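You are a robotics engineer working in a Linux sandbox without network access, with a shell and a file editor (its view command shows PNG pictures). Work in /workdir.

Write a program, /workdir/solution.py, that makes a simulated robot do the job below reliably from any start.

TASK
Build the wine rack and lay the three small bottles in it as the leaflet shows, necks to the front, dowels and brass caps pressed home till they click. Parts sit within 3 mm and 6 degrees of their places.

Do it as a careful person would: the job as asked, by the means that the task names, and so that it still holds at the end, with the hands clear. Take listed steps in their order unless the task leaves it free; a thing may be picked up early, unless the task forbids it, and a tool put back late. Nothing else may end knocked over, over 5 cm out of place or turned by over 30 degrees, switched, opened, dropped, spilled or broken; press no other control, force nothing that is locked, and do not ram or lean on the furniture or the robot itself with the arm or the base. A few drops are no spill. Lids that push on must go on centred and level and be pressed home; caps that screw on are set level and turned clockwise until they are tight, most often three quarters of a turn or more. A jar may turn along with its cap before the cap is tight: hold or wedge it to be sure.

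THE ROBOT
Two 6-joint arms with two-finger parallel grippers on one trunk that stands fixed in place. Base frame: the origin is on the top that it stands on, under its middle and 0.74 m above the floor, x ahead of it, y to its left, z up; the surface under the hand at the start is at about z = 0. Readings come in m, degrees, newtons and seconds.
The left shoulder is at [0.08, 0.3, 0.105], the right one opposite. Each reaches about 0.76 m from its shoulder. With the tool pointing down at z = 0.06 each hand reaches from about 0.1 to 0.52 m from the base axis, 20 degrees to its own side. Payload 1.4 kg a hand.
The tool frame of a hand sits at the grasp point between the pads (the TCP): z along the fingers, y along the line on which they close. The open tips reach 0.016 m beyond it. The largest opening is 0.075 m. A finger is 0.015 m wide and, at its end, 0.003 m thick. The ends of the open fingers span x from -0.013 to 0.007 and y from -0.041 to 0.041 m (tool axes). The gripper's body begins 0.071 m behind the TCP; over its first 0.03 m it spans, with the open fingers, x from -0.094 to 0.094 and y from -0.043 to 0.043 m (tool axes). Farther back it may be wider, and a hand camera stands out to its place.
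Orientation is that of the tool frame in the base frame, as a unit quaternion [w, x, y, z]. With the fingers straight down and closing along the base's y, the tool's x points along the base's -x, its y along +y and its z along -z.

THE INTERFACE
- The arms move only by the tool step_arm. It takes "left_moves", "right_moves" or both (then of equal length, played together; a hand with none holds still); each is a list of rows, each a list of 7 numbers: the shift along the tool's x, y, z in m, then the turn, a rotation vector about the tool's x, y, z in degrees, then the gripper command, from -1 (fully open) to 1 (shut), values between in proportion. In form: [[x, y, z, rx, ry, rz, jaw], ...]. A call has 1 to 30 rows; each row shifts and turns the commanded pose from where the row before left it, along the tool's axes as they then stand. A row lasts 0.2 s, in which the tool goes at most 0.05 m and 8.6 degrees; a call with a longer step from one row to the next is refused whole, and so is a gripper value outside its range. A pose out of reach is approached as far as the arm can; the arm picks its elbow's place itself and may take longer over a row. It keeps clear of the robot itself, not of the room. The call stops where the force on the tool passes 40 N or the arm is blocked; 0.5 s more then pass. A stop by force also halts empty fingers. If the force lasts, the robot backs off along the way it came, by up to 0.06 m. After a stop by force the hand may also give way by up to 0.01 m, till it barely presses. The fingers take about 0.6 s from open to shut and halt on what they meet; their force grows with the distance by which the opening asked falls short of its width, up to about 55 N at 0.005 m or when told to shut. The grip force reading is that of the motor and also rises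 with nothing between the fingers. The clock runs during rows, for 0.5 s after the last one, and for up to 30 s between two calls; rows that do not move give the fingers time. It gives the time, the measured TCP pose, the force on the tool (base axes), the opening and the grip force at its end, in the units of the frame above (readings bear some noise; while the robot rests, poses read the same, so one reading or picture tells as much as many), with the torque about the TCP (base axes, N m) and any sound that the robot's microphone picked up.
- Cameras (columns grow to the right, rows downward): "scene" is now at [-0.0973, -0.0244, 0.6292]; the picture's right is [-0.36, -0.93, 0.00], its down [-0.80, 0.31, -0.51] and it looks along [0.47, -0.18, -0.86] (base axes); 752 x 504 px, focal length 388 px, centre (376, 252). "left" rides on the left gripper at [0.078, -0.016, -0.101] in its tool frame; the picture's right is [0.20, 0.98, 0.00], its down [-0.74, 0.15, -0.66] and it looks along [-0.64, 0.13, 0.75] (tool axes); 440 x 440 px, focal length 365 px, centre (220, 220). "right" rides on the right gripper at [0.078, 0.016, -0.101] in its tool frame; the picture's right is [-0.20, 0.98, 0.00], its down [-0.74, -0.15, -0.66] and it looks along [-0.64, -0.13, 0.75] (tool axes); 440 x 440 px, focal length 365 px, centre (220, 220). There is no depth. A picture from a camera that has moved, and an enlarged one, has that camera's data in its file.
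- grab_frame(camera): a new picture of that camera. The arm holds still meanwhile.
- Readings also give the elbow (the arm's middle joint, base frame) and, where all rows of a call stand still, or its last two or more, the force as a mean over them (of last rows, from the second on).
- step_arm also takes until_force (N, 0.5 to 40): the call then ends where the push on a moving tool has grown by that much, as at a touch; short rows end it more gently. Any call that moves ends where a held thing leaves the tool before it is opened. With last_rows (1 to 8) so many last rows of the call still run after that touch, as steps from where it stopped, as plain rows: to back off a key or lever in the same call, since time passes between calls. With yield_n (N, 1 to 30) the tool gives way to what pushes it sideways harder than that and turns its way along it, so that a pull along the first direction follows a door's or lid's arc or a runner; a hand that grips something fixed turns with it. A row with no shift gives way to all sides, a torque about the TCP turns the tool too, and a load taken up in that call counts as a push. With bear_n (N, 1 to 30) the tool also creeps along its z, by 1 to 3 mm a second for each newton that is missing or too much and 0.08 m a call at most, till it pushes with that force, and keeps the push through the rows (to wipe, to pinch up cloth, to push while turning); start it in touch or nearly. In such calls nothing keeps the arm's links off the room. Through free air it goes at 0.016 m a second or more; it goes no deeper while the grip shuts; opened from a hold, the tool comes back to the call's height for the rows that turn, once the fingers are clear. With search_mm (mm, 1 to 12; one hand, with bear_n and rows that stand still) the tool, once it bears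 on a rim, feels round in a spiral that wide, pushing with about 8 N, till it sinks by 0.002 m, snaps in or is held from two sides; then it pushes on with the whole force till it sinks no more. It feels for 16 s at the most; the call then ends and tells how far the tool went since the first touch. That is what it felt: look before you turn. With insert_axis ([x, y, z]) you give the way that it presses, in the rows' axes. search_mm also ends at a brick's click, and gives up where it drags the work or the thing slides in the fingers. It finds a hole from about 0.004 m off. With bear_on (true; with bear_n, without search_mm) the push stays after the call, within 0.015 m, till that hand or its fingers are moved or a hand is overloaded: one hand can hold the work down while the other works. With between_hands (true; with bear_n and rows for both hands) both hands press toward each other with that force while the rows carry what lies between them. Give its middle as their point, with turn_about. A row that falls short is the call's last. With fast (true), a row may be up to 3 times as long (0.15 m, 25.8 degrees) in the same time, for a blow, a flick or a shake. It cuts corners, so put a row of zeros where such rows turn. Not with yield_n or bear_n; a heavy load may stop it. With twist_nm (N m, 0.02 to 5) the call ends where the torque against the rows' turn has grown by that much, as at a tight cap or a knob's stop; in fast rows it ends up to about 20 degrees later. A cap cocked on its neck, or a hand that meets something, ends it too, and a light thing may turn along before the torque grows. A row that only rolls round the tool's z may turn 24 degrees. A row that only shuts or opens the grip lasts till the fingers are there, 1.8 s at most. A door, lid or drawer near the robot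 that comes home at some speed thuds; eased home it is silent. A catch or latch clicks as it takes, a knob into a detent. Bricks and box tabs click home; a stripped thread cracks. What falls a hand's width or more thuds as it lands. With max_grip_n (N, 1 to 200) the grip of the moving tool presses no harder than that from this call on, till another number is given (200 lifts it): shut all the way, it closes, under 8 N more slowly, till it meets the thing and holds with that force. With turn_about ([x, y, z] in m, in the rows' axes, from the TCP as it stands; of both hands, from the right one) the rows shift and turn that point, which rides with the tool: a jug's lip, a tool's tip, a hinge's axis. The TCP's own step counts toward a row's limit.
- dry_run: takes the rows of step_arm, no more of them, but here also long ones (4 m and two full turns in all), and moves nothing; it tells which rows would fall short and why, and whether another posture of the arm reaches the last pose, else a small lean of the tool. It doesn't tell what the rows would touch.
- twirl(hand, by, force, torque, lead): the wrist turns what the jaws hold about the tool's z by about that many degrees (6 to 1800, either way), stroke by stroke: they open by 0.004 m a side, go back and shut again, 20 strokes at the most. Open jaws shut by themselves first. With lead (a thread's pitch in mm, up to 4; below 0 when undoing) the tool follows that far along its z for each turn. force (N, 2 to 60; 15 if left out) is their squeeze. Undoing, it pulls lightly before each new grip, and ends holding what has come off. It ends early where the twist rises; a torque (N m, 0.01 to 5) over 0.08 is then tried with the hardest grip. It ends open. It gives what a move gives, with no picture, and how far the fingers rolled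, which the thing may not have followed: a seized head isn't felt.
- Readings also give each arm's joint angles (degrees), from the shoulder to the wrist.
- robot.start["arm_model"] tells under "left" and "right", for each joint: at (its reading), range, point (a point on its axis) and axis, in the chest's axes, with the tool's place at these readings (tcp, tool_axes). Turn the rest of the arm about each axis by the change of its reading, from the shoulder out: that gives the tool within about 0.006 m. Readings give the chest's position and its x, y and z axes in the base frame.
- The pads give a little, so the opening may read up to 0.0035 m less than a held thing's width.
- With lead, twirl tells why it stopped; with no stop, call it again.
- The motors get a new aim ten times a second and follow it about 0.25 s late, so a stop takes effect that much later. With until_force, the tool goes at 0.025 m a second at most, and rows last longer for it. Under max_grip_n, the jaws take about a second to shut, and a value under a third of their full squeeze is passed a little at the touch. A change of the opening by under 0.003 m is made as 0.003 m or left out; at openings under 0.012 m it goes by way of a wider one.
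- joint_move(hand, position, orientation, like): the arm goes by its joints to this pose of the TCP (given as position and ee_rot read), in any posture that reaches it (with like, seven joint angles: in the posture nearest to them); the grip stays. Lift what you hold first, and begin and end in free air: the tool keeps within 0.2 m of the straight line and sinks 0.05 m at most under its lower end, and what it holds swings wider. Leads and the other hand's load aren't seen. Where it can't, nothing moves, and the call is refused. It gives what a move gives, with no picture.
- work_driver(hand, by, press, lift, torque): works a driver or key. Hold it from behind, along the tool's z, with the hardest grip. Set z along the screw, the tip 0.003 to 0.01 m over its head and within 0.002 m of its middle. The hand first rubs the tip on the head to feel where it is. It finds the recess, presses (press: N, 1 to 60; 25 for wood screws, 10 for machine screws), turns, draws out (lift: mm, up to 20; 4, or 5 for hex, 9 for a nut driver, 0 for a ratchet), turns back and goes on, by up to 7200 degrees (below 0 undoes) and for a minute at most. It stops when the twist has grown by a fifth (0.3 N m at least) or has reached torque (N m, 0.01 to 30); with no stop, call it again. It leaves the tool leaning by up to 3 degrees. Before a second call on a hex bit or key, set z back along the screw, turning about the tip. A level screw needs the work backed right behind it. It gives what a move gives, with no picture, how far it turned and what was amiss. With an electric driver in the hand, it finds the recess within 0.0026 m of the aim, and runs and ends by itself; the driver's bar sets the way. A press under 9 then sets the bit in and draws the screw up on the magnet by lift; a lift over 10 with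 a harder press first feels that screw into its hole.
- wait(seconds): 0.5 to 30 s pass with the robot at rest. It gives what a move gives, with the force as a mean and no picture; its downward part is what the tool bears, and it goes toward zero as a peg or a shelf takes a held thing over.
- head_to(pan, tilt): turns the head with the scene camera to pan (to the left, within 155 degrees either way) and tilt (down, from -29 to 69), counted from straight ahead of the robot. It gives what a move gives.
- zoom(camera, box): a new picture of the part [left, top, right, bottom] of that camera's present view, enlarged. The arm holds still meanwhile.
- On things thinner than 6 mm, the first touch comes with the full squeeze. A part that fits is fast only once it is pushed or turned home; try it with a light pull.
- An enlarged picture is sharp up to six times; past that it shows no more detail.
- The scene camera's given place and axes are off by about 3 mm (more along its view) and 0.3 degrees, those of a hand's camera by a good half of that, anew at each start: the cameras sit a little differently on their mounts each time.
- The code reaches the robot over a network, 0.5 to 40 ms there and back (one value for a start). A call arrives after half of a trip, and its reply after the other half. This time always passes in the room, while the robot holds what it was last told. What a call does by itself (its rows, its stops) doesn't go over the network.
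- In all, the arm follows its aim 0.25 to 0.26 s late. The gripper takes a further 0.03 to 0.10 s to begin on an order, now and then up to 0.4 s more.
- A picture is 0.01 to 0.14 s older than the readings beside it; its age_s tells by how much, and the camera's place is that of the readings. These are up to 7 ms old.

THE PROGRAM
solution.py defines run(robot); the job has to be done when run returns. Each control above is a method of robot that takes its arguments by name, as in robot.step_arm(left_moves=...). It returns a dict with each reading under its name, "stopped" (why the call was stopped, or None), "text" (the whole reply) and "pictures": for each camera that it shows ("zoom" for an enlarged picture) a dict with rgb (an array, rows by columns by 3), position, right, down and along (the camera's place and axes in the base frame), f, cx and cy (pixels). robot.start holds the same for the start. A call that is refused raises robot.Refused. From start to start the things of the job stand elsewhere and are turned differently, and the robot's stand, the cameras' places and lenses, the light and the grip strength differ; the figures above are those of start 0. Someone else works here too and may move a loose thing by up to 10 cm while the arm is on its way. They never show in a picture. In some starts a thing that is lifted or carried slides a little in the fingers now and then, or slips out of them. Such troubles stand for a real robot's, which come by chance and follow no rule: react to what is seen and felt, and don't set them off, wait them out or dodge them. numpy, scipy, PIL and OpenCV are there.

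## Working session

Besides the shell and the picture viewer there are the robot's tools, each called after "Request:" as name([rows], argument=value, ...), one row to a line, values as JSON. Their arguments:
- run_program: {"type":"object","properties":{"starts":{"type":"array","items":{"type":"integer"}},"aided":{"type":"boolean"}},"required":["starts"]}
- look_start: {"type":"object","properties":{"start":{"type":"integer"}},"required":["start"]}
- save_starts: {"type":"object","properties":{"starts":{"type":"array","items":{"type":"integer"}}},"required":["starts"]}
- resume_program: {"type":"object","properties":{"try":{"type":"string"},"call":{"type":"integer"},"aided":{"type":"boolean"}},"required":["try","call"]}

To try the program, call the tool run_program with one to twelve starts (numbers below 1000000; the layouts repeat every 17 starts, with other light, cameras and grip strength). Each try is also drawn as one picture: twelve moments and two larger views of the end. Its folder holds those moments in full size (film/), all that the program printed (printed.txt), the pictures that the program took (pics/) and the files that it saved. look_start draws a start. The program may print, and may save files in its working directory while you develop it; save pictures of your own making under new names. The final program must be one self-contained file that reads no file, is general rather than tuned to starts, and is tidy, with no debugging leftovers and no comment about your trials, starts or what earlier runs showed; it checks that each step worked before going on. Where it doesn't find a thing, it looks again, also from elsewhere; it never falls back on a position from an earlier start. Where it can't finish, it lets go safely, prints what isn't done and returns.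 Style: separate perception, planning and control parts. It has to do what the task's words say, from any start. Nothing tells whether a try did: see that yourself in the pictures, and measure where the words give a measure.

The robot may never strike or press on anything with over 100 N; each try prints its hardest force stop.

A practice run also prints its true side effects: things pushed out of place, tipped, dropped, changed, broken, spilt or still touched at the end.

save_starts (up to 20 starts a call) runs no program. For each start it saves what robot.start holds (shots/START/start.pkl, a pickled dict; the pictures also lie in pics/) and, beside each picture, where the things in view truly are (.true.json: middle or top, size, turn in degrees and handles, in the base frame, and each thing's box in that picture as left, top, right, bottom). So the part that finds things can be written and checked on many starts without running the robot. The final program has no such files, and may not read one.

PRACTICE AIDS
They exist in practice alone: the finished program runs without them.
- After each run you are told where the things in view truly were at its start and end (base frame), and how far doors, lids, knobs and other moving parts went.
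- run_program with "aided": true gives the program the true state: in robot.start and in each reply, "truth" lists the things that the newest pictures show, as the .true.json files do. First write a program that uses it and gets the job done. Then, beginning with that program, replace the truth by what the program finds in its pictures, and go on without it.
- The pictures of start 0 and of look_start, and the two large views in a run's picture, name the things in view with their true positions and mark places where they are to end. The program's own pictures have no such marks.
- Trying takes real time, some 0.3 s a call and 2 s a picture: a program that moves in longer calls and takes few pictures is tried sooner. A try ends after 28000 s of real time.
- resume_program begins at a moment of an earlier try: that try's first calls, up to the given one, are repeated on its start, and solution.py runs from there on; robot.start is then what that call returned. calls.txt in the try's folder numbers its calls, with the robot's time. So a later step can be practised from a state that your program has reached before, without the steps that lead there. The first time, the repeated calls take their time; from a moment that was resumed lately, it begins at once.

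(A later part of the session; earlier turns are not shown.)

```bash
cd /workdir; wc -l src/* dev/*; ls runs
```

```text
     254 src/10_geometry.py
     172 src/20_models.py
     168 src/30_pictures.py
     250 src/40_belief.py
     123 src/50_search.py
     262 src/55_bench.py
     325 src/60_plan.py
     225 src/70_arm.py
      52 src/75_eyes.py
     293 src/80_skills.py
     230 src/90_job.py
       1 dev/E5.npy
      17 dev/a4.py
      48 dev/base.py
    1123 dev/bench016_start10.pkl
    1085 dev/bench016_start3.pkl
    1027 dev/bench016_start6.pkl
    1024 dev/bench016_start7.pkl
    1058 dev/bench17.pkl
    1086 dev/bench18.pkl
    1097 dev/bench19.pkl
    1120 dev/bench20.pkl
    1039 dev/bench21.pkl
    1134 dev/bench22.pkl
    1000 dev/bench23.pkl
    1096 dev/bench24.pkl
    1073 dev/bench25.pkl
    1092 dev/bench26.pkl
    1101 dev/bench27.pkl
    1100 dev/bench28.pkl
    1038 dev/bench29.pkl
    1096 dev/bench30.pkl
    1011 dev/bench31.pkl
    1114 dev/bench32.pkl
    1111 dev/bench33.pkl
      38 dev/c1.py
       6 dev/c2.py
      27 dev/c3.py
      33 dev/c4.py
     503 dev/cal_006_start0.pkl
     502 dev/cal_006_start17.pkl
      12 dev/calls.py
      18 dev/col.py
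     433 dev/e.py
      26 dev/e1.py
      28 dev/e2.py
      31 dev/e3.py
      27 dev/e4.py
      34 dev/e5.py
       6 dev/ed.py
      24 dev/f1.py
      11 dev/f2.py
      45 dev/f3.py
     154 dev/hooks.py
      18 dev/j1.py
      19 dev/j2.py
      15 dev/j3.py
      23 dev/j4.py
      15 dev/k1.py
      75 dev/kin.py
      17 dev/kin0.py
     434 dev/lagdata.pkl
      15 dev/lib.py
      17 dev/lib0.py
      22 dev/logger.py
      29 dev/m1.py
      54 dev/m2.py
      31 dev/meas.py
       5 dev/mk.sh
      16 dev/parts.py
      10 dev/plot.py
      42 dev/replay.py
      24 dev/rl.py
      32 dev/s1.py
     149 dev/shapes.py
      10 dev/st.py
      19 dev/sv.py
      27 dev/t1.py
      31 dev/t2.py
      10 dev/t3.py
      16 dev/t4.py
      32 dev/t5.py
       3 dev/tr.sh
     152 dev/view.py
      16 dev/ws.py
      14 dev/x.py
      33 dev/x1.py
      47 dev/x2.py
      16 dev/x3.py
      17 dev/x4.py
      24 dev/x_dry.py
      67 dev/xbase.py
      10 dev/y.py
   28609 total
002_start0
003_start0
004_start0
005_start0
006_start0
006_start17
007_start6
008_start0
009_start0
010_start0
011_start17
011_start18
011_start19
011_start20
011_start21
011_start22
011_start23
011_start24
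011_start25
012_start26
012_start27
012_start28
012_start29
012_start30
012_start31
012_start32
012_start33
013_start6
013_start7
014_start6
015_start6
015_start7
016_start10
016_start3
016_start6
016_start7
019_start105
019_start107
019_start108
019_start111
019_start112
019_start116
020_start107
```

```bash
cd /workdir; cat src/60_plan*
```

```text
# ======================================================================================
# Planning: free room, grasps, routes by way of resting places, and ways through the air
# ======================================================================================

def sheet(low, high, step=12):
    """Points all over the faces of a box given in mm."""
    X = np.array(list(product(*(np.linspace(a, b, int((b - a) / step) + 2) for a, b in zip(low, high)))))
    return X[((X == low) | (X == high)).any(1)] * MM


FINGER_SKIN = np.concatenate([FINGERS[1].skin, FINGERS[-1].skin])
FINGER_SIDES = np.repeat([EY, -EY], len(FINGER_SKIN) // 2, 0)
FINGER_TIPS = FINGER_SKIN[:, 2] > -30 * MM
BALL = unit(sheet((-1, -1, -1), (1, 1, 1), 1.5))
HAND_SKIN = {hand: np.concatenate([sheet((-97, -42, -85), (7, 42, -54)), sheet((-72, -28, -150), (-16, 28, -85), 20),
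                                   np.array([83, -16 * s, -108]) * MM + 15 * MM * BALL,
                                   line_samples((0, -0.016 * s, -0.105), (0.07, -0.016 * s, -0.105), 10 * MM)[0],
                                   np.array([-44, 0, -166]) * MM + 42 * MM * BALL]) for hand, s in SIDE.items()}


class Relief:
    """The heights of all things over a millimetre grid, widened by several margins."""
    CORNER, SIZE, MARGINS = np.array([-0.35, -0.95]), (1200, 1600), (1, 3, 6, 12)

    def __init__(self, bench, without=()):
        pieces = []
        for part in bench.known():
            if part not in without and part.state != "held":
                pieces += self.pieces(part.shape, part.pose)
        for s in SIDE.values():
            pieces += self.pieces(Shape(cylinders=[(0.04, 0, 0.14)]), shift(0.06, 0.3 * s))
        pieces += self.pieces(Shape(cylinders=[(0.05, 0, 0.9)]), np.eye(4))
        heights = np.pad(np.zeros(np.array(self.SIZE) - 200, np.int16), 100, constant_values=900)
        for X in sorted(pieces, key=lambda X: X[:, 2].max()):
            outline = cv2.convexHull(self.cells(X)[:, ::-1].astype(np.int32))
            cv2.fillConvexPoly(heights, outline, int(round(X[:, 2].max() / MM)))
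        self.maps = [cv2.dilate(heights, cv2.getStructuringElement(cv2.MORPH_ELLIPSE, (2 * r + 1,) * 2)) for r in self.MARGINS]
        self.lowest = cv2.erode(heights, np.ones((13, 13), np.uint8))

    @staticmethod
    def pieces(shape, T):
        for low, high in shape.boxes:
            cuts = np.linspace(low[2], high[2], int((high[2] - low[2]) / (20 * MM) * (T[2, 2] < 0.99)) + 2)
            for a, b in zip(cuts, cuts[1:]):
                yield apply(T, list(product((low[0], high[0]), (low[1], high[1]), (a, b))))
        for radius, *ends in shape.cylinders:
            yield apply(T, np.concatenate([circle_samples((0, 0, z), radius, 4 * MM)[0] for z in ends]))

    def cells(self, X):
        return np.clip((X[..., :2] - self.CORNER) / MM + 0.5, 0, np.array(self.SIZE) - 1).astype(int)

    def over(self, X, margin):
        """How far the lowest of these points is above things that are widened by the margin (mm)."""
        return (X[:, 2] - self.maps[self.MARGINS.index(margin)][tuple(self.cells(X).T)] * MM).min()

    def flat(self, X):
        """The height of the level top that carries all these points with room to spare, or None."""
        cells = tuple(self.cells(X).T)
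        return self.lowest[cells].min() * MM if self.maps[-1][cells].max() <= self.lowest[cells].min() + 1 else None


class Grasp:
    """A tool pose in a part's frame, the width it holds, and how poor it is for carrying and for fitting."""

    def __init__(self, tool, width, cost, risk=0.0):
        self.tool, self.width, self.cost, self.risk = tool, width * MM, cost, risk


def finger_reach(lean, way):
    """How far the fingers' ends reach from the TCP in a direction of the frame that they lean in."""
    return (apply(tool_turn(0, lean * DEG), FINGER_SKIN[FINGER_TIPS]) @ way).max()


def side_grasp(height, radius, lean, cost, risk):
    """Takes a round part from its side, with the fingers ending short of what it lies on."""
    way = np.sign(lean) * EX
    depth = min(radius - 0.8, 9) * MM - finger_reach(lean, way)
    return Grasp(shift(*(depth * way + height * MM * EZ)) @ tool_turn(0, lean * DEG), 2 * radius, cost, risk)


@cache
def grasps(kind):
    if kind in RAILS:
        places = {"top back rail": [(-34, 0), (34, 0)], "top neck rail": [(-24, 0), (24, 0)]}.get(kind, [(0, 0)])
        return [Grasp(shift(x * MM, 0, 2.5 * MM + finger_reach(lean, -EZ)) @ tool_turn(0, lean * DEG), 24, cost + ((lean - 15) / 25) ** 2)
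                for x, cost in places + [(-72, 1.5), (72, 2)] for lean in (-15, 0, 10, 20, 30, 40)]
    if kind in BOTTLES:
        return [side_grasp(72, 26, side * 90 + lean, ((lean - 12) / 25) ** 2, 0) for side in (1, -1) for lean in (-15, 0, 12, 24, 36, 48)]
    radius, holds = {"dowel": (5.9, [(38, 5.9), (24, 5.9), (10, 5.9)]), "post": (12, [(40, 12), (68, 6), (25, 12)]), "cap": (10.3, [(8, 10.3)])}[kind]
    found = []
    for lean in (-30, -15, 0, 15, 25, 35, 45):
        height = {"dowel": 37 * MM, "post": 45 * MM, "cap": 2.5 * MM + finger_reach(lean, -EZ)}[kind]
        found.append(Grasp(shift(z=height) @ tool_turn(0, lean * DEG), 2 * radius, 0.3 * (lean / 30) ** 2, ((lean - 15) / 20) ** 2))
    for rank, (height, radius) in enumerate(holds):
        found += [side_grasp(height, radius, lean, 0.5 + 0.3 * rank, 12) for lean in (-105, -90, -70, -52, -46, -40, 58, 64, 75, 90, 110)]
    if kind == "dowel":
        for side, (lean, aside) in product((1, -1), ((0, 0), (0, 3.5), (0, -7), (-15, -3), (25, 0))):
            across = turn(EY, np.pi / 2) @ shift(-24 * MM, side * aside * MM) @ tool_turn(side * np.pi / 2, lean * DEG)
            back = (finger_reach(lean, -EZ) - 5.1 * MM) / np.cos(lean * DEG)
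            found.append(Grasp(across @ shift(z=-back), 48, 0.8 + abs(aside) / 6 + abs(lean) / 40, np.inf))
    return found


def variants(kind, T):
    """The poses that look the same as T."""
    if not isinstance(SHAPES[kind], Turned):
        return [T, T @ turn(EZ, np.pi)]
    poses = []
    for S in [T] + [T @ shift(z=SHAPES[kind].length) @ turn(EX, np.pi)] * (kind == "dowel"):
        if abs(S[2, 2]) < 0.85:
            poses += [S @ turn(EZ, bearing(S[2]) + a + b) for a in (0, np.pi) for b in np.array([0, -12, 12]) * DEG]
        elif S[2, 2] > 0:
            poses += [S @ turn(EZ, a - bearing(S[:, 0])) for a in np.arange(0, 360, 15) * DEG]
    return poses


def cramped_spot(point):
    """Whether a point is too near the robot for fine work."""
    return point[0] < 0.14 or np.hypot(point[0] - 0.06, abs(point[1]) - 0.3) < 0.16


def drag_course(start, target):
    """The plinth's poses on its way to a target: it is shifted first and then turned."""
    moved = shift(*target[:3, 3] - start[:3, 3]) @ start
    return [blend(start, moved, k) for k in (0, 0.5)] + [blend(moved, target, k) for k in np.linspace(0, 1, 9)]


class Hold:
    """One way to have a part at a pose in a hand: the tool's pose there, and the room left beside each finger."""

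    def __init__(self, hand, grasp, pose, slack, cost):
        self.hand, self.grasp, self.pose, self.slack, self.cost = hand, grasp, pose, slack, cost
        self.tool, self.opening = pose @ grasp.tool, min(grasp.width + 2 * slack, FULL_GAP)


class Planner:
    """Plans for one part on the bench as it is known now."""
    HOVER = 45 * MM

    def __init__(self, bench, part=None, without=()):
        self.bench, self.part, self.without, self.relief = bench, part, without, Relief(bench, [part, *without])

    def angles(self, hand, T, room=3 * DEG):
        angles = self.bench.linkages[hand].solve(T, 0)
        return angles if joint_room(angles) > room else None

    def own_room(self, hand, angles):
        """How far the hand keeps from its own upper arm and from the other arm, as the robot itself reckons it."""
        T, (_, shoulder, elbow, *_), _ = forward(hand, angles)
        X = apply(T, HAND_SKIN[hand][::2])
        share = np.clip((X - shoulder) @ (elbow - shoulder) / norm(elbow - shoulder) ** 2, 0, 1)
        room = min(norm(X - shoulder - share[:, None] * (elbow - shoulder)).min() - 0.052, (154 * DEG - angles[2]) * 0.25)
        return min([room] + [shape.distance(apply(S, X)).min() - 0.045 for shape, S in self.others[hand] if norm(apply(S, T[:3, 3])) < 0.5])

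    @cached_property
    def others(self):
        return {hand: [(shape, inv(T)) for shape, T in self.bench.linkages[other].body(PARKED[other])[2:]] for hand, other in zip(SIDE, reversed(SIDE))}

    def hold(self, hand, grasp, poses):
        """The best hold with this grasp among the poses, or None."""
        ranked, best = [], None
        for P in poses:
            T = P @ grasp.tool
            low = self.angles(hand, T) if T[2, 2] < -0.35 and abs(T[2, 1]) < 0.3 else None
            high = None if low is None else self.angles(hand, shift(z=self.HOVER) @ T, 1.5 * DEG)
            if high is not None and high[2] > 24 * DEG:
                cramp = max(14 * DEG - min(joint_room(low), joint_room(high) + 3 * DEG), 0) / (9 * DEG)
                stretch = max(50 * DEG - high[2], 0) / (20 * DEG)
                span = (norm(T[:2, 3] - (0.06, 0.3 * SIDE[hand])) - 0.29) / 0.22
                ranked.append((cramp ** 2 + stretch ** 2 + span ** 2 + 0.3 * (hand == "left") + 0.2 * low[5] ** 2 + 0.6 * (low[4] - np.pi / 2) ** 2 + 20 * T[2, 1] ** 2, P, low))
        for cost, P, angles in sorted(ranked, key=lambda entry: entry[0]):
            if best and best.cost <= cost:
                break
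            T = P @ grasp.tool
            body = apply(T, HAND_SKIN[hand])
            if self.relief.over(body, 6) < 3 * MM:
                continue
            cost += float(self.relief.over(body, 12) < 8 * MM) + 1.5 * (body[:, 0].min() < 0.085)
            for slack, margin, extra in ((9, 6, 0), (7, 3, 0.4), (4.5, 3, 1), (4, 1, 2.5), (2.5, 1, 5)):
                fingers = apply(T, FINGER_SKIN + FINGER_SIDES * (grasp.width / 2 + slack * MM))
                if self.relief.over(fingers[FINGER_TIPS], margin) > -1.5 * MM and self.relief.over(fingers[~FINGER_TIPS], 3) > 2 * MM:
                    if (not best or cost + extra < best.cost) and self.own_room(hand, angles) > 5 * MM:
                        best = Hold(hand, grasp, P, slack * MM, cost + extra)
                    break
        return best

    def holds(self, T, keys=None):
        """The best hold of the part at T for each hand and grasp that has one."""
        poses = variants(self.part.kind, T)
        found = {key: self.hold(*key, poses) for key in (product(SIDE, grasps(self.part.kind)) if keys is None else keys)}
        return {key: hold for key, hold in found.items() if hold}

    def resting_places(self, near, upright, count, keep_out=()):
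        """Poses in which the part can rest on a free level top, spread out round a point."""
        shape, found = self.part.shape, []
        if upright and self.part.kind in BOTTLES:
            return []
        if not isinstance(shape, Turned):
            turns = [turn(EZ, yaw) for yaw in np.arange(0, 180, 30) * DEG]
        else:
            lying = shift(-shape.length / 2, 0, shape.radius) @ turn(EY, np.pi / 2)
            turns = [np.eye(4)] if upright else [turn(EZ, yaw) @ lying for yaw in np.arange(0, 180 if self.part.kind == "dowel" else 360, 45) * DEG]
        spots = np.array(list(filterfalse(cramped_spot, product(np.arange(0.15, 0.47, 0.015), np.arange(-0.52, 0.34, 0.015)))))
        spots = spots[np.argsort(norm(spots - near[:2]))]
        for centre, radius in keep_out:
            spots = spots[norm(spots - centre[:2]) > radius + shape.reach * (not upright)]
        while len(spots) and count:
            heights = [self.relief.flat(apply(shift(*spots[0]) @ S, shape.skin[::3])) for S in turns]
            poses = [shift(*spots[0], z) @ S for S, z in zip(turns, heights) if z is not None and z < 17 * MM]
            spots = spots[norm(spots - spots[0]) > (0.055 if poses else 0)]
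            found, count = found + poses, count - bool(poses)
        return found

    def route(self, goals, fitting, avoid=()):
        """The first move of the best way to one of the goal poses: the holds at its start and end, and whether it is the last."""
        def moves(starts, ends, risky):
            return [(starts[key].cost + hold.cost + key[1].cost + (key[1].risk if risky else 0), starts[key], hold)
                    for key, hold in ends.items() if key in starts]

        def least(entries):
            return min(entries, key=lambda entry: entry[0], default=(np.inf, None, None, False))

        first = self.holds(self.part.pose)
        for key, hold in first.items():
            hold.cost += sum(2 * (tried == key) + 0.8 * (tried[0] == key[0]) for tried in avoid)
        lasts = [self.holds(T) for T in goals]
        best = least([(*move, True) for ends in lasts for move in moves(first, ends, fitting)])
        between, step = (self.part.middle + goals[0][:3, 3]) / 2, 4.5
        stages = []
        for upright in (True, False) if isinstance(self.part.shape, Turned) else (False,):
            if best[0] < (step + 1.5) * (1 if upright or not stages else 2):
                continue
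            fresh = [self.holds(T) for T in self.resting_places(between, upright, 12 if upright else 6)]
            for holds in fresh:
                rest = least([move for ends in lasts for move in moves(holds, ends, fitting)])[0]
                rest = min([rest] + [least(moves(holds, onward, False))[0] + step + left for onward, left in stages])
                best = least([best] + [(cost + step + rest, start, end, False) for cost, start, end in moves(first, holds, False)])
                stages += [(holds, rest)] * upright
        return best

    def nudge(self):
        """A push on the end of a lying part that swings it to where it can be taken.

        Gives the hold of the shut fingers before the push, the shifts of their way, and the pose in which it should leave the part.
        """
        shape, crowded, found = self.part.shape, Planner(self.bench, None, self.without), []
        ends = apply(self.part.pose, np.outer((0, shape.length), EZ))
        for (tail, head), angle in product((ends, ends[::-1]), np.array([0, 35, -35]) * DEG):
            axis = unit((head - tail) * (1, 1, 0))
            way = 22 * MM * rot(EZ, angle) @ axis
            T = shift(*way) @ about(tail, -np.arcsin(22 * MM * np.sin(angle) / shape.length)) @ self.part.pose
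            if self.relief.over(apply(T, np.outer(np.linspace(0, shape.length, 9), EZ)), 3) < 2 * MM or not self.holds(T):
                continue
            for hand, lean, run_up in product(SIDE, (-30, -15, 0, 15, 30), (11 * MM, 18 * MM)):
                tips = Grasp(shift(z=(2.5 + abs(lean) / 10) * MM) @ tool_turn(0, lean * DEG) @ shift(z=-15.7 * MM), 0, 0)
                spot, shifts = tail - run_up * axis - shape.radius * EZ, [(run_up - 5 * MM) * axis, way]
                start = crowded.hold(hand, tips, [level(*spot, yaw) for yaw in np.arange(0, 360, 15) * DEG])
                if start and (end := self.hold(hand, tips, [shift(*sum(shifts)) @ start.pose])):
                    found.append((start.cost + end.cost + 100 * run_up, start, shifts, T))
        return min(found, key=lambda entry: entry[0])[1:] if found else None

    def outlook(self, hand, point):
        """The angles at which a hand's camera looks at a point from close by, or None."""
        azimuth = bearing(point[:2] - (0.06, 0.3 * SIDE[hand]))
        for swing, lean in product((0, 40, -40), (15, 35, -15)):
            angles = self.angles(hand, self.clear_of_all(hand, shift(*point) @ tool_turn(azimuth + swing * DEG, lean * DEG)), 8 * DEG)
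            if angles is not None and angles[2] > 24 * DEG and self.own_room(hand, angles) > 5 * MM:
                return angles
        return None

    def handle(self, course):
        """The hold on a fitted part by which the plinth can be dragged farthest along a course."""
        def cost(hold):
            reached = [self.angles(hold.hand, T @ inv(course[0]) @ hold.tool, 8 * DEG) is not None for T in course]
            return hold.cost + 8 * abs(hold.tool[2, 0]) + 30 * abs(hold.grasp.tool[0, 3]) + 3 * np.sum(~np.cumprod(reached, dtype=bool))

        kind = self.part.kind
        holds = [self.hold(hand, grasp, [T]) for hand, grasp, T in product(SIDE, grasps(kind), variants(kind, self.part.pose)) if grasp.risk < 2]
        return min(filter(None, holds), key=cost, default=None)

    def purchase(self):
        """The best hold for pressing on the part where it is."""
        return min(self.holds(self.part.pose).values(), key=lambda hold: hold.cost + hold.grasp.cost + hold.grasp.risk, default=None)

    def free(self, hand, path, gap, load, margin, height):
        """Whether the hand and its load keep that high above all things along a path of angles."""
        skin = np.concatenate([FINGER_SKIN[::2] + FINGER_SIDES[::2] * gap / 2, HAND_SKIN[hand], load])
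        for a, b in zip(path, path[1:]):
            for angles in np.linspace(a, b, int(np.abs(b - a).max() / (2.5 * DEG)) + 2)[1:]:
                T = self.bench.linkages[hand].at(angles)
                if self.relief.over(apply(T, skin), margin) < height or self.own_room(hand, angles) < 0:
                    return False
        return True

    def clear_of_all(self, hand, T):
        """T, raised as far as the empty hand needs."""
        skin = np.concatenate([FINGER_SKIN + FINGER_SIDES * FULL_GAP / 2, HAND_SKIN[hand]])
        return above(T, max(30 * MM - self.relief.over(apply(T, skin), 12), 0))

    def climb(self, hand, angles, gap, load):
        """Angles of poses ever higher above this one; the tool leans outward where it has to."""
        T, steps, lean = self.bench.linkages[hand].at(angles), [angles], 0
        across = np.cross(T[:3, 3] - (0.06, 0.3 * SIDE[hand], T[2, 3]), EZ)
        while len(steps) < 9 and lean < 50 * DEG:
            higher = self.angles(hand, pose(rot(unit(across), lean) @ T[:3, :3], T[:3, 3] + 0.025 * len(steps) * EZ))
            if higher is None or higher[2] < 25 * DEG:
                lean += 6 * DEG
            elif lean and not self.free(hand, [steps[-1], higher], gap, load, 3, 2 * MM):
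                break
            else:
                steps.append(higher)
        return steps

    def way(self, hand, start, goal, gap, load=np.zeros((0, 3))):
        """Legs of angles from start to goal: up, across and down; None if there is no free way."""
        ups, downs = (self.climb(hand, angles, gap, load) for angles in (start, goal))
        for margin, height in ((12, 14 * MM), (6, 6 * MM), (3, 1 * MM)):
            for i, j in sorted(product(range(len(ups)), range(len(downs))), key=lambda pair: sum(pair) + 0.1 * np.ptp(pair)):
                for via in ([], [0.5 * (ups[i] + downs[j]) + np.array([0, -10, -8, 8, 0, 0]) * DEG]):
                    across = [ups[i], *via, downs[j]]
                    if min(map(joint_room, across[1:-1]), default=1) > 0 and self.free(hand, [ups[i], *across], gap, load, margin, height):
                        return [leg for leg in (ups[1:i + 1], across[1:], downs[:j][::-1]) if leg]
        return None
```

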